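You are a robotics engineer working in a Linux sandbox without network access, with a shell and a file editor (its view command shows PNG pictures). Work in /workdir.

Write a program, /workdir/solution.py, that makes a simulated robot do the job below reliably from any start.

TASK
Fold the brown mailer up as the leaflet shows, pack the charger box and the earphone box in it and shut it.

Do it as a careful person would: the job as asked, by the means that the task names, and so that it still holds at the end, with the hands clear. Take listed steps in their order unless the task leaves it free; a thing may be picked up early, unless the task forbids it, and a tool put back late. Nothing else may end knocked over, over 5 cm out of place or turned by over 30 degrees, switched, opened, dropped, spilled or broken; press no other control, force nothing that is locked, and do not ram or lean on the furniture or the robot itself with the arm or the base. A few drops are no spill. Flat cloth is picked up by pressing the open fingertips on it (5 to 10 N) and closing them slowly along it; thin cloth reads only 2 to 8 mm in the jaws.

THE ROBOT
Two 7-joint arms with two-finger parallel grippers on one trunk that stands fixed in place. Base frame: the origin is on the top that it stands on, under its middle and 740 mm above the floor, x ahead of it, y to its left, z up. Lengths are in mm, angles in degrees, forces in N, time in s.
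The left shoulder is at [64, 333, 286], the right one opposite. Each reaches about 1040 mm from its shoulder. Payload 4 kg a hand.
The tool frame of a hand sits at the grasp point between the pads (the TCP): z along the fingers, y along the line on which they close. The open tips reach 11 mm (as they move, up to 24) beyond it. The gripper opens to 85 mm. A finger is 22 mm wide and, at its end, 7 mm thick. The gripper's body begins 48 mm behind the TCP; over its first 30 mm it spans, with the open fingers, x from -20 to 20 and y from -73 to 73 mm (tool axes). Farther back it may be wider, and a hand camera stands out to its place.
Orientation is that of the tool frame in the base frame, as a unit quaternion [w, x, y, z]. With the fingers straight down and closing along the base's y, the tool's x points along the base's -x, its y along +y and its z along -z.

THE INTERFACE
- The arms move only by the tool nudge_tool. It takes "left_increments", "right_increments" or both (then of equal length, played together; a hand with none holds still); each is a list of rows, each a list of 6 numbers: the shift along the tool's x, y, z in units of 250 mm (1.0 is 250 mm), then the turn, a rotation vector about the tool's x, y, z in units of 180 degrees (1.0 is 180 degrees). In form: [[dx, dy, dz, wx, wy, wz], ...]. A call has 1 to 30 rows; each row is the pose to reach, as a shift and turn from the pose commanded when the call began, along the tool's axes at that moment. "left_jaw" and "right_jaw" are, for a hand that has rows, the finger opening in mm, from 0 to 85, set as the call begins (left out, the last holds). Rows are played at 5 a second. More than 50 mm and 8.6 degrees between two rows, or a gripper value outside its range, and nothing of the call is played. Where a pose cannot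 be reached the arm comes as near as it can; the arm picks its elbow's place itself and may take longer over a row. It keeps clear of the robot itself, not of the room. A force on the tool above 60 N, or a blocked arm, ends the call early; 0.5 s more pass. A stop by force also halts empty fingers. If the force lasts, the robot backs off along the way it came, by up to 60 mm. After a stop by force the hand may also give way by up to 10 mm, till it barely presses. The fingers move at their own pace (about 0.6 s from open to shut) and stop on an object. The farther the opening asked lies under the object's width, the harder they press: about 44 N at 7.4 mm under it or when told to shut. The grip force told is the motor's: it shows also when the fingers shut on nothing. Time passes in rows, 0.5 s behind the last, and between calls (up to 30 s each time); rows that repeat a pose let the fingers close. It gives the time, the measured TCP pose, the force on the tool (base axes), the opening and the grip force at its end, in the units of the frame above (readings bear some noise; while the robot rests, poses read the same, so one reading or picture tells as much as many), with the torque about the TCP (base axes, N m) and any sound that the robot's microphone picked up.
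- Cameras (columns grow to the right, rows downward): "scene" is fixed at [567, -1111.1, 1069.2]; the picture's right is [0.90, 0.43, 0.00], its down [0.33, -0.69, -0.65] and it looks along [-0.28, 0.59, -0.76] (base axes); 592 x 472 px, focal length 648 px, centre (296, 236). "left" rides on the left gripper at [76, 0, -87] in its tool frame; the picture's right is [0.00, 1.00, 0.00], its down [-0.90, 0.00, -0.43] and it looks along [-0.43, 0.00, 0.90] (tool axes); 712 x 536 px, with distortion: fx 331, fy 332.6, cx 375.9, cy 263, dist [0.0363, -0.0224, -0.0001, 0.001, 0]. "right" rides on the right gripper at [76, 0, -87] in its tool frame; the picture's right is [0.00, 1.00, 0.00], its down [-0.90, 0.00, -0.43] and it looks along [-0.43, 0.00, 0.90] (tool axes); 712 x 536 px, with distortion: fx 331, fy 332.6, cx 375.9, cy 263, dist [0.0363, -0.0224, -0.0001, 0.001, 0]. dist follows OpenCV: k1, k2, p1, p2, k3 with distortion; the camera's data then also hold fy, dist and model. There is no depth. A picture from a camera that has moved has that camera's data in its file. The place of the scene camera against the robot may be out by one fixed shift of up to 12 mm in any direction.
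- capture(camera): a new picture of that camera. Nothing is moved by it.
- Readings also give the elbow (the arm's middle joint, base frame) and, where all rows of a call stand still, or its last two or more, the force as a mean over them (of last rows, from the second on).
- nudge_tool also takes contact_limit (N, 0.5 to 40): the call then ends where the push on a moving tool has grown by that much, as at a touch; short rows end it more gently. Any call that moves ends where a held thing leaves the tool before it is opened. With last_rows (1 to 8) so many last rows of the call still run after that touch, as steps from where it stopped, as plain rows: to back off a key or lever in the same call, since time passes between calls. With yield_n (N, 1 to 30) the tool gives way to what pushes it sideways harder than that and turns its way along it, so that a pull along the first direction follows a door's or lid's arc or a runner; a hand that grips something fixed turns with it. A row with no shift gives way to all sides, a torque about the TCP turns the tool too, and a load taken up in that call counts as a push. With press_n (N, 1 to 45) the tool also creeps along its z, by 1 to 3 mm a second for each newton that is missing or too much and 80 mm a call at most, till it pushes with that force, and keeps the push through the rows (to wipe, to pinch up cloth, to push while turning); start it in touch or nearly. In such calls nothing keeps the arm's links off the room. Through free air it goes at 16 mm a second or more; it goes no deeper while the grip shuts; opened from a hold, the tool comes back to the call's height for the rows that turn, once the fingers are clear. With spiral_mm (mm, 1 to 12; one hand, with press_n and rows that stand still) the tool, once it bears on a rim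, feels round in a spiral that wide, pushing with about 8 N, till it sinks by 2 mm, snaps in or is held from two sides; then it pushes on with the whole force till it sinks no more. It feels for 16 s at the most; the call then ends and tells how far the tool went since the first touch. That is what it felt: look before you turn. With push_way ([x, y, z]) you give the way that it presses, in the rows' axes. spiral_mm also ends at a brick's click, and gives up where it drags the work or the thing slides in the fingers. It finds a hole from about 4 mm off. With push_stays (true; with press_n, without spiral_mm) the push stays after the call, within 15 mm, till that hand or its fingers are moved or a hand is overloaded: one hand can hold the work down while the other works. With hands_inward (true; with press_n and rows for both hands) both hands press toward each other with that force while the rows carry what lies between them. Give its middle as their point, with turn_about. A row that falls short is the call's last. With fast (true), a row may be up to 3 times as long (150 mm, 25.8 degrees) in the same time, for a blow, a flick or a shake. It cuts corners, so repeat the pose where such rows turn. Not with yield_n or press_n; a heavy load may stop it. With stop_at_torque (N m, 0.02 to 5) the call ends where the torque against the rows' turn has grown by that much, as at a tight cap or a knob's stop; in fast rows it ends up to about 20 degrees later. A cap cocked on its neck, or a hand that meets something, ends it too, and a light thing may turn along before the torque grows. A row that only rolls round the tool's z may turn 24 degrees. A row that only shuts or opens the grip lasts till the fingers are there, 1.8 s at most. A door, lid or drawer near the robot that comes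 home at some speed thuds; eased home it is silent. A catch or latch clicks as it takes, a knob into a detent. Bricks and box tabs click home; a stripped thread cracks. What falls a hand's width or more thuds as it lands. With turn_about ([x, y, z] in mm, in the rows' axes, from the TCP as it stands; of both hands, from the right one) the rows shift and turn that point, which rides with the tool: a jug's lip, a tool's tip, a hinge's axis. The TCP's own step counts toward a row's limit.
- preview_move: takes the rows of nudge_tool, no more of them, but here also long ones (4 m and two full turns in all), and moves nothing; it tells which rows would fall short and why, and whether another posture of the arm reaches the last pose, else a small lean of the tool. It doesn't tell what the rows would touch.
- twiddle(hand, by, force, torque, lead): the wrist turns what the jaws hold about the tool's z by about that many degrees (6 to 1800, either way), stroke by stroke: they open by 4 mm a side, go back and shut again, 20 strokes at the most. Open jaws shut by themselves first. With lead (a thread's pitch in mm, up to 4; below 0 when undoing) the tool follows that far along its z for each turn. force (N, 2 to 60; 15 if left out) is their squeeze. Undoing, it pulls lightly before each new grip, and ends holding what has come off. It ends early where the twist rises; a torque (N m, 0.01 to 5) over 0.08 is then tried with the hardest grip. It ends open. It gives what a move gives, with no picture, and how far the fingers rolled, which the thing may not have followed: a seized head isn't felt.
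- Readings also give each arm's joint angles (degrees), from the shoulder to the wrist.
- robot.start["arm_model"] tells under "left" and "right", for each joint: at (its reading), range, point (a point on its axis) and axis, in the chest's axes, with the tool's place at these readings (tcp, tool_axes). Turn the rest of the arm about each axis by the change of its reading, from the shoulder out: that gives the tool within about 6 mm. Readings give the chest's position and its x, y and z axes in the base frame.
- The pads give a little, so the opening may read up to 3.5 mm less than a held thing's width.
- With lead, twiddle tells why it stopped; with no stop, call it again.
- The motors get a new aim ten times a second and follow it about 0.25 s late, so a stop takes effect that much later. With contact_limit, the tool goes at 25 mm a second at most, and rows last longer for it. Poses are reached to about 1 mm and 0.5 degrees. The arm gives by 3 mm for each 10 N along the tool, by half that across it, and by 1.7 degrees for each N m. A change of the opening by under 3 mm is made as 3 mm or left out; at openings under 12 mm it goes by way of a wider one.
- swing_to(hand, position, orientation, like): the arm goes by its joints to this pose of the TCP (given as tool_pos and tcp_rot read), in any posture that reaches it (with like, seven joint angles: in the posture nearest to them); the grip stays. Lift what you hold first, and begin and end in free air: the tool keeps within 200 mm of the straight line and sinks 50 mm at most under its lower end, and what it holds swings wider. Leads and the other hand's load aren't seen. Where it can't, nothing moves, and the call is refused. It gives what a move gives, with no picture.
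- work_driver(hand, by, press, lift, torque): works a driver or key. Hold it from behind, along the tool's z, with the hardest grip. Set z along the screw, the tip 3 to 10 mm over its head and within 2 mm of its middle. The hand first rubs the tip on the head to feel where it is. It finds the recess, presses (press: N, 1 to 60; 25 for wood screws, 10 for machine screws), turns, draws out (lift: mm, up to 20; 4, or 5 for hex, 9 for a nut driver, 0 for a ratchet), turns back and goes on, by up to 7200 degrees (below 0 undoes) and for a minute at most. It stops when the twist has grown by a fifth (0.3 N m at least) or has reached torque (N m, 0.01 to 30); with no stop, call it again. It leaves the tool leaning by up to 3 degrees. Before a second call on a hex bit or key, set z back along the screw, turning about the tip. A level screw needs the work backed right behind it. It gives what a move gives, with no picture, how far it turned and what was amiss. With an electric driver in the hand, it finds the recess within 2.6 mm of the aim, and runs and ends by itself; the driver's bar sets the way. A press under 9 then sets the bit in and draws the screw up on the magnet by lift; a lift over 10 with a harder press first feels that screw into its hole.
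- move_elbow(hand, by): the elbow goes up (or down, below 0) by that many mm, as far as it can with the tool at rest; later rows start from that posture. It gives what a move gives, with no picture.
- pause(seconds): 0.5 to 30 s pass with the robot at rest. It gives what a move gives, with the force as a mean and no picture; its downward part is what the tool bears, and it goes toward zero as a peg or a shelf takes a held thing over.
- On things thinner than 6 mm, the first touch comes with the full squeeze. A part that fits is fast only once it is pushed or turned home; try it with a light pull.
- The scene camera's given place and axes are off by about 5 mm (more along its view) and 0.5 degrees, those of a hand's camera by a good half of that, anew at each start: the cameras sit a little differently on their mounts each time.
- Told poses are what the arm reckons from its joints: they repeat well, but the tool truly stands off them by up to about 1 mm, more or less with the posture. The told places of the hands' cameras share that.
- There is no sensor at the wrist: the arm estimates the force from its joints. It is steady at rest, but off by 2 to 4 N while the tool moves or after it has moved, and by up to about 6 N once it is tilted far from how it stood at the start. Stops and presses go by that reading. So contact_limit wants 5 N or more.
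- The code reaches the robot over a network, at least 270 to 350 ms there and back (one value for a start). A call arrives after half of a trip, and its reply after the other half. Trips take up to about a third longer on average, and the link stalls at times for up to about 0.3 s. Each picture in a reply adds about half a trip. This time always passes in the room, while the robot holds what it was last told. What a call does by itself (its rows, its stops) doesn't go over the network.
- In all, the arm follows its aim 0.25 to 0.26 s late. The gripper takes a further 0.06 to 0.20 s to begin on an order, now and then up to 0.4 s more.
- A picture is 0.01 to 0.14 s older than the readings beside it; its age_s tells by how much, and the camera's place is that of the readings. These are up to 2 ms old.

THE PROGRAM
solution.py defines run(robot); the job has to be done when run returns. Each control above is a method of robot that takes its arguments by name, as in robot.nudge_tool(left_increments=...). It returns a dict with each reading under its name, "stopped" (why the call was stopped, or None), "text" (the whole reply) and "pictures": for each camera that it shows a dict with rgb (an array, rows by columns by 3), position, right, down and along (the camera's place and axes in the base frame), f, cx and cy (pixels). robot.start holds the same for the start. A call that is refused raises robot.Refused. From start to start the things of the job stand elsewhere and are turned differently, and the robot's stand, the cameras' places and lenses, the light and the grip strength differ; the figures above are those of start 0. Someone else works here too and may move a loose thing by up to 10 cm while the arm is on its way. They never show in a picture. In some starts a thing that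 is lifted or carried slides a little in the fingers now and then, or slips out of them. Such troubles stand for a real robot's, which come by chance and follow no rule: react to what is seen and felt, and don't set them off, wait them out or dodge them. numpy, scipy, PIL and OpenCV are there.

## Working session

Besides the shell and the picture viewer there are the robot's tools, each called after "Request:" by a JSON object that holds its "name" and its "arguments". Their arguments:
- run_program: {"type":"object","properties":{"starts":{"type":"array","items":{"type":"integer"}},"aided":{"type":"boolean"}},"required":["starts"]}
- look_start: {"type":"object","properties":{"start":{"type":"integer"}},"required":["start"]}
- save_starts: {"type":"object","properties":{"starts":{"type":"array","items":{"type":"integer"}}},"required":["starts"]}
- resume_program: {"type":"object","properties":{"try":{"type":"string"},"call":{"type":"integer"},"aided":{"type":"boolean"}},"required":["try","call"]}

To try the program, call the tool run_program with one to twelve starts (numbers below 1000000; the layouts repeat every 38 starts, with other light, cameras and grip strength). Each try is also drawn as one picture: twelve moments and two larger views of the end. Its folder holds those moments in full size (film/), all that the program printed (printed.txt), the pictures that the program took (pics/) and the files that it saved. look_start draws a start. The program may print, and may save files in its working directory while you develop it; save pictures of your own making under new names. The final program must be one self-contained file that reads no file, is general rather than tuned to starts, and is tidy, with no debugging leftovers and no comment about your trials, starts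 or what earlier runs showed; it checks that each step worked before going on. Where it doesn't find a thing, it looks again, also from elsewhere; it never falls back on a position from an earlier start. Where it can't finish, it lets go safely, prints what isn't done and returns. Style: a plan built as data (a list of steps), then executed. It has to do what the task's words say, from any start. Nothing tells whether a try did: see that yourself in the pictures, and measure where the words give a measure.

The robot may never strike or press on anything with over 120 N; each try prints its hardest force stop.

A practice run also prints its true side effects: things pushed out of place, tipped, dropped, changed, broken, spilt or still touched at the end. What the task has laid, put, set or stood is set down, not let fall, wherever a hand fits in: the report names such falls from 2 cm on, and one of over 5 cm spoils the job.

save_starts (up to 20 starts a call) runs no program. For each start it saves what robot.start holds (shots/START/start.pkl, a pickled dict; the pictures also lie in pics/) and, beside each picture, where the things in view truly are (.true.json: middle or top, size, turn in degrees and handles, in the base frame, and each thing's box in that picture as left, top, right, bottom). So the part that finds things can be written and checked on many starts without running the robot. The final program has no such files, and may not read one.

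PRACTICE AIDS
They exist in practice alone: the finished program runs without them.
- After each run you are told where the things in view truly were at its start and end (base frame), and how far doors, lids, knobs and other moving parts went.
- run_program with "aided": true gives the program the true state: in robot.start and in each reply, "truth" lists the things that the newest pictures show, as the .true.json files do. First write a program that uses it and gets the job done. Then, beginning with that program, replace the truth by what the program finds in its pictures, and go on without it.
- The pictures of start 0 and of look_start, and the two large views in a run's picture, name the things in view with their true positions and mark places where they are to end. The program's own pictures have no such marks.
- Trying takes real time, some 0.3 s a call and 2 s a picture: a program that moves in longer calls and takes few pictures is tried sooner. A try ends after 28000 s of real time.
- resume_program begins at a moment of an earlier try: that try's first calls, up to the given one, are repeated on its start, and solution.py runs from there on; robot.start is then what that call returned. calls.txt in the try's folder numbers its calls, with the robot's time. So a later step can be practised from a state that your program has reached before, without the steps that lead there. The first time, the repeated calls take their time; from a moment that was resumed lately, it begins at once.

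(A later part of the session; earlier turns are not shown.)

```bash
cd /workdir && cat src/p4_planner.py
```

```text
# ---------------------------------------------------------------- where and how to work

AMPLE = 30.0                # room beyond this counts for little
ENOUGH = 8.0                # with this much room a step is done where the mailer lies
MOVE_COST, GRIP_COST = 700.0, 400.0
GRID_AXES = np.arange(80, 681, 40.0), np.arange(-720, 721, 40.0), np.arange(-180, 180, 15.0)
GRID = np.stack(np.meshgrid(*GRID_AXES, indexing="ij"), -1).reshape(-1, 3)
GRID_SHAPE = tuple(len(axis) for axis in GRID_AXES)
FLOOR_CORNERS = PANELS["floor"].outline * [0.8, 0.8, 1]


def in_chunks(function, items, size):
    parts = [function(items[k:k + size]) for k in range(0, max(len(items), 1), size)]
    return np.concatenate(parts)


def lying_room(scene, places, points):
    """The room that card with these edge points has at each place."""
    raised = points[points[:, 2] > 8]

    def room(some):
        gaps = [scene.room_gap(to_base(some[:, None], points)).min(-1) - 12,
                scene.inset(to_base(some[:, None], FLOOR_CORNERS)).min(-1)]
        upright = to_base(some[:, None], raised)
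        return np.min(gaps + [rod_gap(upright, a, b).min(-1, initial=999) - r - 8
                              for a, b, r in STAND[:5]], 0)
    return in_chunks(room, places, 2000)


def swept_card(step):
    """Edge points of the card on its way through a step."""
    states = [{name: angle + share * (step.after[name] - angle)
               for name, angle in step.before.items()} for share in (0, 0.2, 0.6, 1)]
    return thinned(np.concatenate([card_points(folds) for folds in states]), 24)


def best_ways(scene, step, places, held=None):
    """For each place: room, working hand, way and hold.  A hold already taken is favoured."""
    def best(some):
        found = np.zeros((len(some), 4))
        found[:, 0] = -99
        for index, hand in enumerate(HANDS):
            work, work_room, twist = scene.reach(hand, placed(some[:, None, None], step.samples))
            work_room = np.where(np.ptp(twist, axis=-1) < 180, work_room.min(-1), -99)
            rows = np.flatnonzero(work_room.max(-1) > -10)
            holds = placed(some[rows, None], step.holds)
            hold, hold_room, _ = scene.reach(OTHER[hand], holds)
            hold_room = np.minimum(hold_room, scene.inset(holds[..., :3]) - 12)
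            rooms = np.broadcast_arrays(work_room[rows, :, None], hold_room[:, None], step.fits)
            merit = (np.minimum(np.min(rooms, 0), AMPLE)
                     + 0.02 * np.minimum(rooms, 70).sum(0) - step.awkward)
            if held is not None and held[0] == OTHER[hand]:
                merit = merit + 12 * ((norm(step.holds - held[1]) < 1) & (merit > ENOUGH))
            merit = merit.reshape(len(rows), step.fits.size)
            top = np.argsort(-merit, -1)[:, :8 if len(places) > 1 else 200]
            ways, takes = np.unravel_index(top, step.fits.shape)
            line = np.arange(len(rows))[:, None]
            apart = mutual_gap(work[rows[:, None], ways], hold[line, takes, None]).min(-1)
            merit = merit[line, top] - np.maximum(AMPLE - apart + ARMS_APART, 0) + np.maximum(
                AMPLE - step.fits[ways, takes], 0)
            pick = line[:, 0], merit.argmax(-1)
            better = merit[pick] > found[rows, 0]
            found[rows[better]] = stack(merit[pick], index, ways[pick], takes[pick])[better]
        return found

    found = np.zeros((len(places), 4))
    found[:, 0] = np.minimum(lying_room(scene, places, swept_card(step)), 99)
    rows = np.flatnonzero(found[:, 0] > -10)
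    lying = found[rows, 0]
    found[rows] = in_chunks(best, places[rows], 60)
    found[rows, 0] = np.minimum(found[rows, 0], 2 * lying + 6)
    return found


def cost_of(room):
    return np.where(room > 0, 0.6 * np.maximum(AMPLE - room, 0) ** 2, np.inf)


def within_reach(scene):
    spans = np.array([norm(GRID[:, :2] - SHOULDER[hand][:2]) for hand in HANDS])
    return (spans.max(0) < 900) & (spans.min(0) > 150) & (scene.inset(GRID * [1, 1, 0]) > 45)


def outlook(scene, steps):
    """For each step and each place of the grid, what it costs to do it there and go on."""
    rows = np.flatnonzero(within_reach(scene))
    costs, onward = {}, np.zeros(len(GRID))
    for step in reversed(steps):
        cost = np.full(len(GRID), np.inf)
        cost[rows] = cost_of(step.rooms(scene, GRID[rows]))
        costs[step.name] = cost + onward
        onward = np.minimum(costs[step.name], min(costs[step.name].min() + MOVE_COST, 1e5))
    return costs


def handles(folds):
    """The grips by which the mailer can be drawn over the table: (hand, pose) each."""
    names = ["front wall"] if folds["front wall"] > 40 else ["flap"] if folds["flap"] > 40 else []
    return [(hand, grip) for name in names for hand in HANDS
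            for grip in grips_on(name, (0,), (-24, 0, 24))]


def drag_room(scene, hand, grip, places, points):
    _, room, twist = scene.reach(hand, placed(places, grip))
    return np.minimum(room, lying_room(scene, places, points) + 5), twist


def between(start, end, step=20.0, turn=6.0):
    count = int(max(norm(end[:2] - start[:2]) / step, abs(end[2] - start[2]) / turn)) + 1
    return np.linspace(start, end, count + 1)


def plan_drag(scene, costs):
    """The legs, (hand, grip, places) each, that take the mailer to the best place in reach."""
    grips, points = handles(scene.folds), card_points(scene.folds)
    rows = np.flatnonzero(scene.inset(GRID * [1, 1, 0]) > 45)
    lying = lying_room(scene, GRID[rows], points)
    rows, lying = rows[lying > 0], lying[lying > 0]
    count, places = len(rows), GRID[rows]
    index = np.full(len(GRID), -1)
    index[rows] = np.arange(count)
    index = np.pad(index.reshape(GRID_SHAPE), ((1, 1), (1, 1), (0, 0)), constant_values=-1)
    pairs = np.concatenate([stack(index, np.roll(index, shift, (0, 1, 2))).reshape(-1, 2)
                            for shift in itertools.product((-1, 0, 1), repeat=3) if any(shift)])
    a, b = pairs[pairs.min(1) >= 0].astype(int).T
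    length = lambda p, q: np.hypot(norm(p[..., :2] - q[..., :2]), 1.5 * wrap(p[..., 2] - q[..., 2]))
    source, first = count * (len(grips) + 1), length(places, scene.mailer)
    edges = []
    for layer, (hand, grip) in enumerate(grips, 1):
        _, room, twist = scene.reach(hand, placed(places, grip))
        worry = 0.4 * (1 + (np.maximum(AMPLE - np.minimum(room, lying), 0) / 12) ** 2)
        good = (room[a] > 3) & (room[b] > 3) & (np.abs(twist[a] - twist[b]) < 60)
        nodes, free = layer * count + np.arange(count), np.flatnonzero(room > 3)
        edges += [stack(nodes[a], nodes[b], length(places[a], places[b]) * worry[b])[good],
                  stack(nodes, np.arange(count), 1.0)[free],
                  stack(np.arange(count), nodes, GRIP_COST + 150 * worry)[free]]
        _, here, twist_here = scene.reach(hand, placed(scene.mailer[None], grip))
        if here[0] > 0:
            near = free[(first[free] < 75) & (np.abs(twist[free] - twist_here) < 60)]
            edges.append(stack(source, nodes[near], first[near] + cost_of(here[0]) + 1))
    edges = np.concatenate(edges) if edges else np.zeros((0, 3))
    graph = coo_matrix((edges[:, 2], edges[:, :2].astype(int).T), (source + 1, source + 1))
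    distance, previous = dijkstra(graph.tocsr(), indices=source, return_predecessors=True)
    total = distance[:count] + costs[rows]
    if not np.isfinite(total).any():
        raise Halt("there is no place within reach at which to go on")
    chain = [int(total.argmin())]
    while previous[chain[0]] != source:
        chain.insert(0, previous[chain[0]])
    legs, start = [], scene.mailer
    for layer, nodes in itertools.groupby(chain, lambda node: node // count):
        if layer:
            way = np.array([start] + [places[node % count] for node in nodes])
            way[:, 2] = np.unwrap(way[:, 2], period=360)
            legs.append((*grips[layer - 1], straightened(scene, *grips[layer - 1], way, points)))
            start = way[-1]
    return legs


def straightened(scene, hand, grip, way, points):
    """The way with its corners cut wherever that leaves as much room."""
    rooms = drag_room(scene, hand, grip, way, points)[0]
    kept = [0]
    while kept[-1] < len(way) - 1:
        for end in range(len(way) - 1, kept[-1], -1):
            room, twist = drag_room(scene, hand, grip, between(way[kept[-1]], way[end]), points)
            if (room.min() > min(rooms[kept[-1]:end + 1].min() - 2, 20)
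                    and np.abs(np.diff(twist)).max() < 60):
                break
        kept.append(end)
    return np.concatenate([between(way[i], way[j])[1:] for i, j in zip(kept, kept[1:])])


def rest_poses(hand):
    """Poses high up, all round the arm's base."""
    way = np.arange(-120, 121, 20.0)
    return np.concatenate([
        pose(SHOULDER[hand][0] + out * cos(way), SHOULDER[hand][1] + out * sin(way), z, way + yaw)
        for out, z in ((300, 400), (380, 300), (270, 230)) for yaw in (-80, 0, 80)])


def air_room(scene, hand, poses, other, load=None):
    """The room at poses in free air, and the last joint; other holds the other arm's balls."""
    balls, room, twist = scene.reach(hand, poses)
    gaps = [room, poses[:, Z] - 4, mutual_gap(balls, other) - ARMS_APART]
    low, radii = balls[:, :IN_HAND], RADII[:IN_HAND]
    if load is not None:
        held = poses[:, None, :3] + load @ hand_axes(poses)
        gaps += [(gap - LOAD_RADIUS - 8).min(-1) for gap in (
            held[..., 2], scene.room_gap(held), *(rod_gap(held, a, b) - r for a, b, r in STAND))]
        low, radii = np.concatenate([low, held], 1), np.r_[radii, [LOAD_RADIUS] * len(load)]
    if scene.mailer is not None:
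        gaps.append((card_gap(to_local(scene.mailer, low), scene.folds) - radii).min(-1) - 8)
    gaps += [(scene.box_gap(low, name) - radii).min(-1) - 5 for name in scene.boxes]
    return np.min(gaps, 0), twist


POSE_SCALE = np.array([1, 1, 1, 1.5, 4, 4, 0])


def plan_route(scene, hand, start, goal, other, load=None):
    """A dense path through free air, or None.  It is sought among poses strewn about."""
    ends = with_jaw(np.array([start, unwound(hand, goal)]), max(start[JAW], goal[JAW]))
    end_rooms = air_room(scene, hand, ends, other, load)[0]
    chance = np.random.default_rng(0)

    def spare(poses, margin):
        room, twist = air_room(scene, hand, poses, other, load)
        near = norm((poses[:, None] - ends) * POSE_SCALE) * margin / 200 + end_rooms - 3
        return room - np.minimum(near.min(-1), margin), twist

    def passes(a, b, margin):
        room, twist = spare(np.r_[[a], dense([a, b], 18, 8)], margin)
        return room.min() >= 0 and np.abs(np.diff(twist)).max() < 90

    def search(margin, count):
        share = np.clip(chance.uniform(-0.6, 1.6, (count, 1)), 0, 1)
        scatter = chance.choice([0.25, 0.5, 1, 2], (count, 1)) * [70, 70, 70, 35, 12, 12, 0]
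        nodes = ends[0] + share * (ends[1] - ends[0]) + scatter * (
            chance.normal(size=(count, 7)) + np.eye(7)[Z])
        nodes = np.r_[nodes, with_jaw(rest_poses(hand), ends[0, JAW])]
        nodes = nodes[(spare(nodes, margin)[0] > 2) & (norm(nodes[:, LEAN_X:JAW]) < 45)]
        nodes = np.r_[ends, nodes]
        costs = norm((nodes[:, None] - nodes) * POSE_SCALE) ** 1.6
        tried = {}
        for _ in range(300):
            previous = dijkstra(costs, indices=1, return_predecessors=True)[1]
            chain = [0]
            while previous[chain[-1]] >= 0:
                chain.append(previous[chain[-1]])
            if chain[-1] != 1:
                return None
            for edge in zip(chain, chain[1:]):
                if edge not in tried:
                    tried[edge] = passes(*nodes[list(edge)], margin)
                    costs[edge[::-1]] *= tried[edge]
            if all(tried[edge] for edge in zip(chain, chain[1:])):
                return nodes[chain]

    for margin, count in ((30, 250), (14, 500), (4, 1200)):
        keys = ends if passes(*ends, margin) else search(margin, count)
        if keys is not None:
            kept = [0]
            while kept[-1] < len(keys) - 1:
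                kept.append(next(k for k in range(len(keys) - 1, 0, -1) if k == kept[-1] + 1
                                 or passes(keys[kept[-1]], keys[k], margin)))
            return with_jaw(dense(keys[kept]), goal[JAW])
    return None


def grip_room(scene, hand, name, grips, places=None):
    """The room that a hand has to take a box by these grips, where it lies or at those places."""
    places = scene.boxes[name] if places is None else places[:, None]
    poses = placed(places, grips)
    balls, room, _ = scene.reach(hand, poses)
    room = np.minimum(room, scene.reach(hand, shifted(poses, z=70))[1])
    low = balls[..., :IN_HAND, :]
    gaps = [room] + [(scene.box_gap(low, other) - RADII[:IN_HAND]).min(-1) + 4
                     for other in scene.boxes if other != name]
    raised = [panel for panel, outline in outlines(scene.folds).items() if outline[:, 2].max() > 8]
    if raised:
        gaps.append(hand_gap(to_local(scene.mailer, low), scene.folds, raised))
    return np.min(gaps, 0)


def footprint(step, place):
    """Points on the table that the card or the fingers may pass over in a step."""
    tips = np.concatenate([step.samples.reshape(-1, 7)])[:, :3]
    ring = 35 * stack(cos(np.arange(0, 360, 60)), sin(np.arange(0, 360, 60)), 0)
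    points = np.r_[swept_card(step), (tips[tips[:, Z] < 45][:, None] + ring).reshape(-1, 3)]
    return to_base(place, thinned(points[points[:, 2] < 45] * [1, 1, 0], 24))


def trail(folds, legs):
    """Points on the table that the card passes over as it is drawn along."""
    points = card_points(folds)
    places = np.concatenate([leg[2] for leg in legs])
    swept = to_base(places[:, None], points[points[:, 2] < 45] * [1, 1, 0])
    return thinned(swept.reshape(-1, 3), 16)


def ground_needed(scene, steps, costs):
    """Points on the table that the card is likely to pass over in these steps."""
    scene, ground = replace(scene), []
    for step in steps:
        scene.folds = step.before
        if handles(scene.folds) and step.rooms(replace(scene, boxes={}), scene.mailer[None])[0] < ENOUGH:
            legs = plan_drag(scene, costs[step.name])
            ground.append(trail(scene.folds, legs))
            scene.mailer = legs[-1][2][-1]
        ground.append(footprint(step, scene.mailer))
    return thinned(np.concatenate(ground), 24)


def plan_parking(scene, name, packing_grips, ground):
    """Choices of (hand, grip, place) that take a box off that ground, the best first."""
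    spots = GRID[(GRID[:, 2] % 30 == 0) & (scene.inset(GRID * [1, 1, 0]) > 70)]
    others = [place[None, :2] for other, place in scene.boxes.items() if other != name]
    apart = in_chunks(lambda some: norm(some[:, None, :2] - ground[:, :2]).min(-1), spots, 500) - 56
    for other in others:
        apart = np.minimum(apart, 2 * (norm(spots[:, :2] - other) - 125))
    spots, apart = spots[apart > 10], apart[apart > 10]
    awkward = norm(BOX_GRIPS[:, [X, LEAN_X, LEAN_Y]] * [0.3, 0.1, 1.0])
    found = []
    for hand in HANDS:
        ease = np.minimum(grip_room(scene, hand, name, BOX_GRIPS), AMPLE) - awkward
        later = grip_room(scene, hand, name, packing_grips[:1], spots)[:, 0]
        for index in [k for k in np.argsort(-ease)[:6] if ease[k] + awkward[k] > -4]:
            level = BOX_GRIPS[index] * [1, 1, 1, 1, 1, 0, 1]
            room = np.minimum(grip_room(scene, hand, name, level[None], spots)[:, 0], later)
            merit = (3 * ease[index] + 3 * np.minimum(room, AMPLE) + np.minimum(apart, 130)
                     - 0.05 * norm(spots[:, :2] - scene.boxes[name][:2]) - 999 * (room < ENOUGH))
            found += [(merit[k], hand, BOX_GRIPS[index], spots[k]) for k in np.argsort(-merit)[:2]]
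    return [choice[1:] for choice in sorted(found, key=lambda choice: -choice[0]) if choice[0] > -500]
```

```bash
cd /workdir && cat src/p6_job.py dev/a0.py dev/a1.py dev/a2.py dev/a4.py dev/a5.py dev/log.py dev/mk.sh dev/lg.sh dev/wk.sh dev/fake.py dev/vis0.py
```

```text
# ---------------------------------------------------------------- doing the job

ASIDE = {hand: posture(hand, pose(150, 700 * SIGN[hand], 300, 0))[0] for hand in HANDS}


class Hands:
    """Moves the hands about the scene and holds the mailer."""

    def __init__(self, robot):
        self.arms, self.scene = Arms(robot), Scene()
        self.held = None    # the hand that holds the mailer, and its pose in the mailer's frame

    def holds(self, hand):
        return self.held is not None and self.held[0] == hand

    def body(self, hand):
        return posture(hand, self.arms.told[hand])[0]

    def route(self, hand, goal, load=None):
        return plan_route(self.scene, hand, self.arms.told[hand], goal, self.body(OTHER[hand]), load)

    def follow(self, hand, route):
        stopped = self.arms.play({hand: route})
        if not stopped and norm(self.body(hand)[ELBOW] - self.arms.reading[hand + "_elbow"]) > 70:
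            self.arms.take(self.arms.robot.move_elbow(hand=hand, by=200))
        self.arms.settle(hand)
        if stopped or norm((self.arms.told[hand] - route[-1])[:3]) > 10:
            raise Halt(f"the {hand} hand didn't get through: {stopped or 'it fell short'}")

    def make_room(self, hand, poses, always=False):
        """Take this hand out of the way of those poses of the other hand."""
        other = posture(OTHER[hand], np.reshape(poses, (-1, 7)))[0]
        if not always and mutual_gap(other, self.body(hand)).min() > 45:
            return
        rests = with_jaw(rest_poses(hand), self.arms.told[hand][JAW])
        balls, room, _ = self.scene.reach(hand, rests)
        apart = mutual_gap(balls[:, None], other).min(-1)
        merit = (3 * np.minimum(room, 30) + np.minimum(apart, 200 if always else 90)
                 - 0.1 * norm((rests - self.arms.told[hand])[:, :4]))
        for index in [k for k in np.argsort(-merit) if room[k] > 5][:5]:
            route = self.route(hand, rests[index])
            if route is not None:
                return self.follow(hand, route)

    def travel(self, hand, goal, load=None):
        """Go through free air; the other hand makes room if it is free to."""
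        if not self.holds(OTHER[hand]):
            wanted = plan_route(self.scene, hand, self.arms.told[hand], goal, ASIDE[OTHER[hand]], load)
            self.make_room(OTHER[hand], goal if wanted is None else wanted)
        route = self.route(hand, goal, load)
        if route is None:
            raise Halt(f"there is no clear way for the {hand} hand")
        self.follow(hand, route)

    def at(self, poses):
        return placed(self.scene.mailer, poses)

    def way_in(self, hold):
        """The poses that lead down to a hold; a pinch comes over its panel's edge."""
        if backs(hold):
            return np.array([drawn_back(shifted(hold, y=14), 70), shifted(hold, y=14), hold])
        if not pinches(hold):
            return np.array([drawn_back(hold, 80), drawn_back(hold, 8)])
        name = "front wall" if hold[Y] < 0 else "flap"
        out, z = underside(self.scene.folds[name], 58)
        out *= np.sign(hold[Y])
        edge = shifted(drawn_back(hold, max(z - 8 - hold[Z], 1)), y=out)
        return np.array([drawn_back(edge, 42), edge, hold])

    def press(self, hand, force, touch=None):
        """Bear down from the pose of first touch till the force is there.  Returns the force."""
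        touch = self.arms.told[hand] if touch is None else touch
        free, depth, borne = self.arms.force(hand), force / 4, 0.0
        for _ in range(6):
            if self.arms.move(hand, pressing(hand, touch, depth), 3):
                continue
            borne = (self.arms.force(hand) - free)[2]
            if borne > 0.87 * force or depth > force + 8:
                break
            depth = min(depth * force / max(borne, 1), depth + force / 4)
        return borne

    def take_hold(self, hand, hold):
        if self.holds(hand) and norm(self.held[1] - hold) < 1:
            return
        self.let_go()
        way = self.at(self.way_in(hold))
        self.make_room(OTHER[hand], way)
        self.travel(hand, way[0])
        self.held = hand, hold
        self.arms.move(hand, way[1:], 15)
        if backs(hold):
            good = True
        elif pinches(hold):
            self.arms.move(hand, with_jaw(way[-1], 0))
            good = 0.5 < self.arms.gap(hand) < 8
        else:
            good = self.press(hand, HOLD_FORCE, self.at(hold)) > HOLD_FORCE / 2
        if not good:
            raise Halt(f"the {hand} hand didn't get hold of the mailer")

    def let_go(self):
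        if self.held is None:
            return
        (hand, hold), self.held = self.held, None
        here = self.arms.told[hand]
        if pinches(hold):
            self.arms.move(hand, with_jaw(here, hold[JAW]))
        way = self.at(self.way_in(hold))
        self.arms.move(hand, way[::-1], 20)

    def drag(self, hand, grip, places):
        self.take_hold(hand, grip)
        path = with_jaw(placed(places, grip), 0)
        self.make_room(OTHER[hand], path, self.arms.told[OTHER[hand]][Z] < 280)
        stopped = self.arms.move(hand, path)
        self.scene.mailer = places[-1]
        if stopped:
            raise Halt(f"the mailer didn't come along: {stopped}")

    def lift_edge(self, hand, stroke):
        """Bear on a panel's edge, lift it and draw off.  Returns what went wrong, or None."""
        keys, toward = self.at(stroke.keys), self.scene.mailer[2] + stroke.toward
        way = stack(cos(toward), sin(toward), 0)
        stopped = self.arms.push(hand, keys, way, stroke.bears)
        beyond = (self.arms.told[hand] - keys[-1])[:3] @ way
        log('   edge beyond %.1f' % beyond, self.arms.told[hand][:3] - keys[-1][:3])
        self.arms.move(hand, shifted(self.arms.told[hand], *(-(30 + beyond) * way)), 10)
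        self.arms.settle(hand)
        return stopped or ("the card's edge slipped off the fingers" if beyond > 18 else None)

    def make_up(self, hand, keys):
        """Push on along the last stretch till the hand is truly at its end."""
        way = (keys[-1] - keys[-2])[:3] / norm((keys[-1] - keys[-2])[:3])
        holder, hold = self.held
        for _ in range(3):
            given = (self.arms.measured(holder) - self.at(hold)) * (hold[JAW] <= GRIP_OPENING)
            short = (keys[-1] + given - self.arms.measured(hand))[:3] @ way
            log('   short %.1f' % short)
            if short < 0.7 or self.arms.move(hand, shifted(self.arms.told[hand], *(short * way)), 8):
                break

    def work(self, hand, strokes):
        self.travel(hand, self.at(strokes[0].keys[0]))
        self.strike(hand, strokes)

    def strike(self, hand, strokes):
        tilt = 0.0
        for stroke in strokes:
            if stroke.tilt != tilt:
                tilt, (holder, hold) = stroke.tilt, self.held
                self.arms.move(holder, self.at(with_jaw(tilted(hold, tilt), 0)), 4, 2)
            keys = self.at(stroke.keys)
            if stroke.onward:
                keys = shifted(keys, *(self.arms.told[hand] - keys[0])[:3])
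            if not stroke.bears:
                trouble = self.arms.move(hand, keys, stroke.step)
            else:
                trouble = self.lift_edge(hand, stroke)
            if trouble:
                self.arms.move(hand, drawn_back(self.arms.told[hand], 40))
                raise Halt(trouble)
            if stroke.exact:
                self.make_up(hand, self.at(stroke.keys))
            if stroke.presses:
                self.press(hand, stroke.presses)
            if stroke.dwell:
                self.arms.wait(stroke.dwell)

    def grip_box(self, hand, name, grip):
        """Take a box from the table and lift it."""
        expected = self.scene.boxes[name]
        self.travel(hand, shifted(placed(expected, grip), z=70))
        self.look_at_box(hand, name)
        if norm(self.scene.boxes[name] - expected) > 15:
            raise Halt(f"the {name} has been moved")
        down = placed(self.scene.boxes[name], grip)
        above = shifted(down, z=70)
        if self.arms.move(hand, [above, shifted(down, z=25), down], 12):
            raise Halt(f"the {hand} hand didn't get down round the {name}")
        self.arms.move(hand, with_jaw(down, 0))
        self.arms.move(hand, with_jaw(above, 0), 15)
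        del self.scene.boxes[name]
        self.check_grip(hand, name)

    def check_grip(self, hand, name):
        if abs(self.arms.gap(hand) - BOXES[name][1] + 1.5) > 4.5:
            raise Halt(f"the {hand} hand doesn't hold the {name}")

    def park(self, name, choices):
        """Move a box by the first of these choices for which there is a way through the air."""
        self.let_go()
        for hand, grip, place in choices:
            up = unwound(hand, shifted(placed(self.scene.boxes[name], grip), z=70))
            down = with_jaw(placed(place, grip * [1, 1, 1, 1, 1, 0, 1]), 0)
            legs = (self.arms.told[hand], up, None), (up, shifted(down, z=60), load_of(name, grip))
            others = replace(self.scene, boxes={k: v for k, v in self.scene.boxes.items() if k != name})
            if all(plan_route(others, hand, a, b, ASIDE[OTHER[hand]], load) is not None
                   for a, b, load in legs):
                break
        else:
            raise Halt(f"the {name} can't be moved out of the way")
        log('   parks',hand,grip,place)
        self.grip_box(hand, name, grip)
        self.travel(hand, shifted(down, z=60), load_of(name, grip))
        self.arms.move(hand, [shifted(down, z=12), down], 8)
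        self.arms.move(hand, with_jaw(down, BOX_OPENING))
        self.arms.move(hand, with_jaw(shifted(down, z=70), BOX_OPENING), 25)
        self.scene.boxes[name] = place

    def pack(self, hand, name, grip, strokes):
        self.let_go()
        self.grip_box(hand, name, grip)
        self.travel(hand, self.at(strokes[0].keys[0]), load_of(name, grip))
        self.check_grip(hand, name)
        self.look_at_box(hand, name)
        self.strike(hand, strokes)

W={6:((10,100,90.),(-250,150,90.)),24:((363,-259,-45.),(455,-26,-42.))}
def truth_look(J,robot,cams=('scene',)):
    for cam in cams: robot.capture(camera=cam)
    t={x['name']:x for x in robot.truth}
    if 'brown mailer' in t:
        m=t['brown mailer']; J.scene.mailer=np.array([*m['centre'][:2],m['yaw']],float)
    for n in BOXES:
        if n in t and t[n]['centre'][2]<30: J.scene.boxes[n]=np.array([*t[n]['centre'][:2],t[n]['yaw']],float)
def setup(robot):
    robot=Spy(robot); J=Hands(robot); sc=J.scene
    truth_look(J,robot,())
    a=J.arms
    a.play({h:a.path(h,[shifted(a.told[h],z=330-a.told[h][Z]),pose(380,170*SIGN[h],330,-90*SIGN[h],0,0,85)]) for h in HANDS})
    for h in HANDS: a.settle(h)
    k=6 if sc.mailer[1]>0 else 24
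    sc.table,sc.leaflet=map(np.array,W[k])
    return robot,J,sc,a
def state(J,hand,tag=''):
    m=J.arms.measured(hand); t=J.arms.told[hand]; pl=J.scene.mailer
    log('     ',tag,'tip',to_local(pl,m[:3]),'told',to_local(pl,t[:3]),'lean',turned(m[4:6],-pl[2]),'F',to_local(pl*[0,0,1],J.arms.force(hand)),'Fo',to_local(pl*[0,0,1],J.arms.force(OTHER[hand])))

def resume(robot,k):
    robot=Spy(robot); J=Hands(robot); sc=J.scene; a=J.arms
    sc.table,sc.leaflet=map(np.array,W[k])
    for h in HANDS:
        if 1<a.gap(h)<8: a.move(h,with_jaw(a.told[h],34))
        if a.told[h][Z]<60:
            for _ in range(2):
                if not a.move(h,drawn_back(a.told[h],110-a.told[h][Z]),20): break
        a.settle(h)
    truth_look(J,robot,('scene','left','right'))
    return robot,J,sc,a
def attach(robot,k):
    robot=Spy(robot); J=Hands(robot); sc=J.scene; a=J.arms
    sc.table,sc.leaflet=map(np.array,W[k])
    for h in HANDS:
        if a.gap(h)<8: a.told[h][JAW]=0
    truth_look(J,robot,('scene','left','right'))
    return robot,J,sc,a
def hinges(robot,*names):
    log('     ',{SH[x['name'][13:]]:round(x['now'],1) for x in robot.truth if SH.get(x['name'][13:]) in names})
def plan(sc,sides=('right','left')):
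    f,fr=flap_step(),front_step()
    for s in(f,fr): s.prepare(FLAT)
    r=[s.rooms(sc,sc.mailer[None])[0] for s in(f,fr)]
    first=[front_step(),flap_step()] if r[1]>r[0] else [flap_step(),front_step()]
    steps=first+[raise_step(),back_step()]
    for k,s in enumerate(sides):
        steps+=[ear_step(s,'back'),ear_step(s,'front')]+[side_step(s)]
    steps+=[wing_step(s) for s in SIDES]+[Pack('charger box',24,48),Pack('earphone box',-26),shut_step()]
    f=FLAT
    for s in steps: s.prepare(f); f=s.after
    return steps
def do(robot,J,sc,steps,first=False):
    costs=outlook(replace(sc,boxes={}),steps)
    packs=[s for s in steps if isinstance(s,Pack)]
    def clear(ground,rest):
        for p in packs:
            if p.name in sc.boxes:
                easy=max(grip_room(sc,h,p.name,p.grips).max() for h in HANDS)
                if sc.box_gap(ground,p.name).min()<22 or easy<ENOUGH:
                    ch=plan_parking(sc,p.name,p.grips,np.r_[ground,ground_needed(sc,rest,costs)])
                    log(' park',p.name,easy,len(ch)); J.park(p.name,ch); truth_look(J,robot)
    def lab(h,n):
        keep=set(sc.boxes); truth_look(J,robot,('scene',h))
        for x in set(sc.boxes)-keep: del sc.boxes[x]
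    J.look_at_box=lab
    k=0; tries=0
    while k<len(steps):
      s=steps[k]; k+=1
      try:
        log('==',s.name); sc.folds=s.before
        if k==1: clear(ground_needed(sc,steps,costs),steps)
        if s.rooms(sc,sc.mailer[None])[0]<ENOUGH and not (first and s is steps[0]):
            c=costs[s.name]
            if s in packs: c=c+cost_of(s.rooms(sc,GRID))
            legs=plan_drag(sc,c); clear(trail(sc.folds,legs),steps[k-1:])
            for leg in legs:
                log(' drag',leg[0],leg[1],leg[2][-1]); J.drag(*leg)
            truth_look(J,robot)
        if s in packs:
            truth_look(J,robot,('scene','left','right'))
            r=s.choices(sc,sc.mailer[None])[0]; h,w=np.unravel_index(r.argmax(),r.shape); log(' room',r); log(' work')
            J.pack(HANDS[h],s.name,s.grips[w],s.ways[w]); truth_look(J,robot,('scene',HANDS[h]))
            for n in BOXES:
                if n in sc.boxes: log(' room box',n,to_local(sc.mailer,sc.boxes[n]*[1,1,0]),sc.boxes[n][2]-sc.mailer[2])
            sc.packed.append(s.name)
            for n in sc.packed: sc.boxes.pop(n,None)
            continue
        for n in sc.packed: sc.boxes.pop(n,None)
        clear(footprint(s,sc.mailer),steps[k-1:])
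        b=best_ways(sc,s,sc.mailer[None],J.held)[0]
        hand=HANDS[int(b[1])]; way=s.ways[int(b[2])]; hold=s.holds[int(b[3])]
        log(' room %.1f'%b[0],hand,'hold',hold,'way',way[1].keys[0])
        if b[0]<-5: raise Halt('no room')
        J.take_hold(OTHER[hand],hold); truth_look(J,robot,('scene',OTHER[hand])); log(' work')
        J.work(hand,way); sc.folds=s.after; truth_look(J,robot,('scene',hand))
        now={x['name'][13:]:x['now'] for x in robot.truth if 'now' in x}
        if s.name.endswith('side') and now.get(s.name[:-4]+'outer wall',90)<80: raise Halt('sprang open')
      except Halt as e:
        log('HALT',e); print('HALT',s.name,e)
        if not('moved' in str(e) or "doesn't hold" in str(e)) or tries>3: break
        tries+=1; k-=1; truth_look(J,robot,('scene','left','right'))
def run(robot):
    robot,J,sc,a=resume(robot,6)
    do(robot,J,sc,plan(sc)[4:])
    J.let_go(); robot.capture(camera='scene'); a.wait(3)
def finish_left(robot):
    robot,J,sc,a=attach(robot,6)
    sc.mailer=np.array([281,-240,90.]); sc.boxes={'charger box':np.array([279,561,-30.]),'earphone box':np.array([79,560,0.])}
    steps=plan(sc); s=[x for x in steps if x.name=='left side'][0]; sc.folds=s.before
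    J.held=('left',np.array([52,-56.5,26,0,24,0,34.]))
    a.told['right'][JAW]=38
    here=to_local(sc.mailer,a.told['right'][:3]); 
    way=min(s.ways,key=lambda w:norm(hand_axes(J.at(w[-5].keys[-2]))-hand_axes(a.told['right'])).sum())
    J.strike('right',[Stroke(way[-5].keys[-1]),*way[-4:]]); sc.folds=s.after; truth_look(J,robot,('scene','right'))
    return robot,J,sc,a,steps[steps.index(s)+1:]
def run(robot):
    robot,J,sc,a,steps=finish_left(robot)
    do(robot,J,sc,steps)
    for k in range(2):
        truth_look(J,robot,('scene','left','right'))
        now={x['name'][13:]:x['now'] for x in robot.truth if 'now' in x}
        if now.get('lid',90)>75: break
        s=shut_step(now['lid'],now['tuck flap']); s.prepare({**steps[-1].before,'lid':now['lid'],'flap':now['tuck flap']})
        do(robot,J,sc,[s])
    J.let_go(); robot.capture(camera='scene'); a.wait(5); a.wait(10)
import pickle
def run(robot):
    a=Arms(robot); data=[]; truth={}
    def keep(r):
        for t in r.get('truth') or []: truth[t['name']]=t
        for cam,p in r['pictures'].items(): data.append((cam,p,{k:v for k,v in a.reading.items() if k not in('pictures','truth')}))
    keep(robot.start)
    for keys in ([None,(330,170,400,-90,0,0)],[(360,170,470,0,25,180)]):
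        paths={}
        for h in HANDS:
            s=SIGN[h]
            paths[h]=a.path(h,[with_jaw(shifted(a.told[h],z=330-a.told[h][Z]),85) if k is None else pose(k[0],k[1]*s,k[2],k[3]*s,k[4],k[5],85) for k in keys])
        st=a.play(paths)
        log(st,[norm((a.measured(h)-paths[h][-1])[:4]) for h in HANDS],[norm(posture(h,a.measured(h))[0][ELBOW]-a.reading[h+'_elbow']) for h in HANDS],a.reading['time_s'])
        for h in HANDS: a.settle(h)
        for cam in ('scene','left','right'): keep(robot.capture(camera=cam))
    pickle.dump((data,truth),open('data.pkl','wb'))

# ---- dev logging
import time as _time
np.set_printoptions(precision=1, suppress=True, linewidth=220)
LOG=open('log.txt','w')
PEND=[]
def log(*a):
    if PEND: print(PEND.pop(),file=LOG)
    print(*a,file=LOG,flush=True)
_play=Arms.play
def _logged(self,paths,**k):
    r=_play(self,paths,**k)
    if PEND:
        for h in paths:
            if norm(self.lag(h))>1.4: PEND[0]+=' lag%s'%np.round(self.lag(h),1)
        print(PEND.pop(),file=LOG,flush=True)
    return r
Arms.play=_logged
SH={'right inner wall':'Ri','right wall top':'Rt','right outer wall':'Ro','right front ear':'Rfe','right back ear':'Rbe','right lid wing':'Rw','left inner wall':'Li','left wall top':'Lt','left outer wall':'Lo','left front ear':'Lfe','left back ear':'Lbe','left lid wing':'Lw','front wall':'F','back wall':'B','lid':'Lid','tuck flap':'T'}
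def tstr(r):
    out=[]
    for x in sorted(r.get('truth',[]) or [],key=lambda x:SH.get(x['name'][13:],'')):
        n=x['name']
        if n=='brown mailer': out.append('M%d,%d,%d y%d t%d'%(*x['centre'],x['yaw'],x['tilt']))
        elif n[13:] in SH and abs(x['now'])>=1: out.append('%s=%d'%(SH[n[13:]],x['now']))
    return ' '.join(out)
class Spy:
    def __init__(s,r): s.r=r; s.start=r.start; s.Refused=r.Refused; s.n=0; s.truth=r.start.get('truth')
    def __getattr__(s,name):
        f=getattr(s.r,name)
        def call(**k):
            r=f(**k); s.n+=1
            if r.get('truth'): s.truth=r['truth']
            if name in('nudge_tool','pause','move_elbow'):
                hs=[h for h in HANDS if h+'_increments' in k]
                fs=' '.join('%s[%d %d %d]'%(h[0],*r[h+'_contact_force']) for h in HANDS)
                extra=[l for l in r['text'].split('\n') if 'reach' in l or 'short' in l]
                if PEND: print(PEND.pop(),file=LOG,flush=True)
                PEND.append(' '.join(map(str,('  #%d %.0fs'%(s.n,r['time_s']),name[:5],''.join(h[0].upper()+str(len(k[h+'_increments']))+' g%.1f'%r[h+'_finger_gap'] for h in hs),fs,tstr(r),r['stopped'] or '',r.get('sound') or '',*extra))))
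            return r
        return call
#!/bin/bash
cd /workdir; cat src/p1_robot.py src/p2_world.py src/p3_steps.py src/p4_planner.py $(ls src/p5_*.py 2>/dev/null) src/p6_job.py dev/log.py "$@" > solution.py; python3 -m py_compile solution.py
#!/bin/bash
# compact log view: only changed hinge values
python3 - "$@" <<'P'
import sys,re
for f in sys.argv[1:]:
    print('#####',f); last={}
    for l in open(f'/workdir/runs/{f}/log.txt'):
        l=l.rstrip()
        if l.startswith('  #'):
            cur=dict(re.findall(r' (\w+)=(-?\d+)',l)); m=re.search(r'M-?\d+,\S+ y\S+ t\S+',l)
            l2=re.sub(r' \w+=-?\d+','',l)
            if m:
                if last.get('M')==m.group(0): l2=l2.replace(m.group(0),'')
                cur['M']=m.group(0)
            ch=[f'{k}={v}' for k,v in cur.items() if k!='M' and abs(int(v)-int(last.get(k,0)))>=2]
            for k,v in cur.items():
                if k=='M' or f'{k}={v}' in ch: last[k]=v
            l=re.sub(' +',' ',l2.replace('nudge','').replace('; the commanded pose is now the measured one','')+' '+' '.join(ch))
        print(l[:230])
P
#!/bin/bash
# only the working part of the named steps
r=$1; shift
dev/lg.sh $r | awk -v pat="$1" '/^==/{on=($0~pat); w=0; if(on)print; next} on&&/^ room|HALT/{print; next} on&&/^ work/{w=1; next} on&&w&&!/move_/' | sed 's/ g0.0//; s/lag\[/[/' | cut -c1-150
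import sys,time
for f in ('p1_robot','p2_world','p3_steps','p4_planner','p6_job'): exec(open(f'/workdir/src/{f}.py').read())
np.set_printoptions(precision=1,suppress=True,linewidth=200)
import pickle
class Fake:
    class Refused(Exception): pass
    def __init__(s,k):
        s.start=pickle.load(open(f'/workdir/shots/{k}/start.pkl','rb')); s.state={k:v for k,v in s.start.items() if k!='pictures'}; s.n=0; s.rows=0
        s.state['stopped']=None; s.state['text']=''
    def nudge_tool(s,**k):
        s.n+=1; st=s.state=dict(s.state)
        for h in HANDS:
            if h+'_increments' in k:
                rows=np.array(k[h+'_increments']); R=Rotation.from_quat(np.roll(st[h+'_tcp_rot'],-1)); s.rows+=len(rows)
                d=np.diff(np.r_[np.zeros((1,6)),rows],axis=0); assert norm(d[:,:3]).max()*250<50, d
                rr=Rotation.from_rotvec(np.r_[np.zeros((1,3)),rows[:,3:]]*np.pi); assert np.degrees((rr[:-1].inv()*rr[1:]).magnitude()).max()<8.6
                st[h+'_tool_pos']=st[h+'_tool_pos']+R.apply(rows[-1,:3]*250)
                st[h+'_tcp_rot']=np.roll((R*rr[-1]).as_quat(),1)
                if h+'_jaw' in k: st[h+'_finger_gap']=max(k[h+'_jaw'],2)
                p=pose_of(st[h+'_tool_pos'],st[h+'_tcp_rot'],0); b,_,j7=posture(h,p)
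                st[h+'_elbow']=b[ELBOW]; st[h+'_joint angles']=[0]*6+[SIGN[h]*j7]
                st[h+'_contact_force']=[0,0,HOLD_FORCE*(p[Z]<-3)]
        return st
    def pause(s,**k): return s.state
    def move_elbow(s,**k): return s.state
import numpy as np, cv2, json
def loadpic(path):
    d=json.load(open(path[:-4]+'.json')); d={k:(np.array(v) if isinstance(v,list) else v) for k,v in d.items()}
    d['rgb']=cv2.imread(path)[:,:,::-1].copy(); return d
def project(c,P):
    d=P-c['position']; z=d@c['along']; x=d@c['right']/z; y=d@c['down']/z
    if 'dist' in c:
        k1,k2,p1,p2,k3=c['dist']; r2=np.minimum(x*x+y*y,2.2); g=1+k1*r2+k2*r2*r2+k3*r2**3
        x,y=x*g+2*p1*x*y+p2*(r2+2*x*x), y*g+p1*(r2+2*y*y)+2*p2*x*y
    return np.stack([c['cx']+c['f']*x,c['cy']+c.get('fy',c['f'])*y],-1),z
def ortho(c,org,ex,ey,xr,yr,res):
    X,Y=np.meshgrid(np.arange(*xr,res),np.arange(yr[1],yr[0],-res))
    P=org+X[...,None]*ex+Y[...,None]*ey
    uv,z=project(c,P); uv[z<1]=-10
    return cv2.remap(c['rgb'],uv[...,0].astype('f4'),uv[...,1].astype('f4'),cv2.INTER_CUBIC)
```

```bash
cd /workdir && for k in 38 39 40 41 42 43 45 46 48 49 51 53; do echo $k; cat runs/041_start$k/log.txt; done; ls runs/040_start6 runs/040_start6/pics | head -40; ls runs | tr '\n' ' '
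```

```text
38
None [np.float64(0.5191692193194697), np.float64(0.4662767678184933)] [np.float64(5.832693494396628), np.float64(5.3157624025093355)] 8.8
None [np.float64(0.6847475693456752), np.float64(0.8323097022769587)] [np.float64(2.392459253557142), np.float64(32.52925065099947)] 13.7
39
None [np.float64(0.5626419265427807), np.float64(0.9157914929243988)] [np.float64(5.9622386326869705), np.float64(6.969360624955869)] 9.2
None [np.float64(1.4495486612578983), np.float64(1.082516758419271)] [np.float64(16.288578789521306), np.float64(64.83577920213777)] 14.2
40
None [np.float64(1.1046847490748086), np.float64(1.0065311451357073)] [np.float64(5.911600570325095), np.float64(5.364427626629365)] 8.6
None [np.float64(1.7474764188628558), np.float64(0.6864871324100221)] [np.float64(24.275351200118866), np.float64(4.02187254614802)] 13.5
41
None [np.float64(0.5434389174647404), np.float64(0.6780895912666397)] [np.float64(9.997210319801107), np.float64(9.263814472703887)] 3.9
None [np.float64(0.8445844769620545), np.float64(1.158141822232081)] [np.float64(129.06249481112624), np.float64(117.30910482542103)] 8.7
42
None [np.float64(0.7623632027931627), np.float64(0.30237017292175344)] [np.float64(5.4078464581269055), np.float64(5.292786369271908)] 8.7
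None [np.float64(1.4496111328762002), np.float64(0.4344232641533855)] [np.float64(11.026851396749903), np.float64(6.264001876314842)] 13.7
43
None [np.float64(0.6172815574667747), np.float64(0.2717623160538479)] [np.float64(5.974708216150782), np.float64(30.32074276841595)] 19.5
None [np.float64(0.3473333718582077), np.float64(0.5121524153285079)] [np.float64(39.54053739068215), np.float64(264.1843002292213)] 24.4
45
None [np.float64(0.23360430495046058), np.float64(0.9234876325723769)] [np.float64(5.574390520982108), np.float64(5.050986347751864)] 8.8
None [np.float64(0.6678415832280424), np.float64(1.2514990326037307)] [np.float64(4.939336461067388), np.float64(4.797363181270886)] 13.4
46
None [np.float64(0.5163932281897762), np.float64(0.7131714029639236)] [np.float64(7.840473935232631), np.float64(5.604417341840635)] 9.0
None [np.float64(0.6478121546151463), np.float64(0.6804772562206209)] [np.float64(81.00693369436469), np.float64(3.7325868541184843)] 13.7
48
None [np.float64(0.2726142744009435), np.float64(1.2390326404987702)] [np.float64(5.865625755153982), np.float64(6.292056495118564)] 8.7
None [np.float64(0.6739353441419318), np.float64(0.49301773812414623)] [np.float64(35.13704432866656), np.float64(66.28495733236592)] 13.4
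49
None [np.float64(0.6218039820213387), np.float64(0.9063727792669374)] [np.float64(5.52964255955113), np.float64(9.447148924827916)] 8.5
None [np.float64(1.160646672588692), np.float64(0.7526584450635493)] [np.float64(4.404510980112393), np.float64(107.37561736311166)] 13.2
51
None [np.float64(1.236325545359675), np.float64(0.4528586724620322)] [np.float64(8.642234933041609), np.float64(4.964701891334661)] 8.7
None [np.float64(1.2486406975500517), np.float64(0.9698162515317018)] [np.float64(112.64762352152344), np.float64(0.6495703435359299)] 13.8
53
None [np.float64(0.42149666266512736), np.float64(0.8038150506121563)] [np.float64(6.7955127401943285), np.float64(5.030002164937454)] 8.6
None [np.float64(0.5683623940748687), np.float64(0.689515904429541)] [np.float64(17.453222193498632), np.float64(7.030565516691309)] 13.6
runs/040_start6:
calls.txt
film
film.png
log.txt
pics
printed.txt
solution.py

runs/040_start6/pics:
320_scene.json
320_scene.png
321_left.json
321_left.png
322_right.json
322_right.png
330_scene.json
330_scene.png
331_right.json
331_right.png
332_scene.json
332_scene.png
333_left.json
333_left.png
340_scene.json
340_scene.png
341_right.json
341_right.png
348_scene.json
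348_scene.png
349_right.json
349_right.png
355_scene.json
355_scene.png
356_left.json
356_left.png
357_scene.json
357_scene.png
358_left.json
358_left.png
003_start18 004_start18 005_start18 006_start18 007_start18 008_start18 009_start18 010_start3 011_start3 012_start13 012_start2 012_start24 012_start6 013_start24 013_start6 014_start24 014_start6 015_start6 016_start24 016_start6 017_start6 018_start24 018_start6 019_start6 020_start24 020_start6 021_start24 021_start6 022_start24 023_start24 023_start6 024_start24 025_start24 026_start24 026_start6 027_start24 028_start24 028_start6 029_start6 030_start6 031_start6 032_start6 033_start6 034_start6 035_start6 036_start6 037_start6 038_start6 039_start6 040_start6 041_start38 041_start39 041_start40 041_start41 041_start42 041_start43 041_start45 041_start46 041_start48 041_start49 041_start51 041_start53 
```

```bash
cd /workdir && cat > /tmp/m1.py <<'E'
import pickle,numpy as np,cv2,sys
rows=[]
for k in sys.argv[1:]:
    data,truth=pickle.load(open(f'/workdir/runs/041_start{k}/data.pkl','rb'))
    ims=[cv2.resize(p['rgb'],(356,268),interpolation=cv2.INTER_AREA) for c,p,r in data]
    print(k,[c for c,p,r in data])
    rows.append(np.hstack([ims[i] for i in (3,4,5,7,8)]))
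cv2.imwrite('/tmp/v.png',np.vstack(rows)[:,:,::-1])
E
python3 /tmp/m1.py 38 40 45 51
```

```text
38 ['scene', 'right', 'left', 'scene', 'left', 'right', 'scene', 'left', 'right']
40 ['scene', 'right', 'left', 'scene', 'left', 'right', 'scene', 'left', 'right']
45 ['scene', 'right', 'left', 'scene', 'left', 'right', 'scene', 'left', 'right']
51 ['scene', 'right', 'left', 'scene', 'left', 'right', 'scene', 'left', 'right']
```

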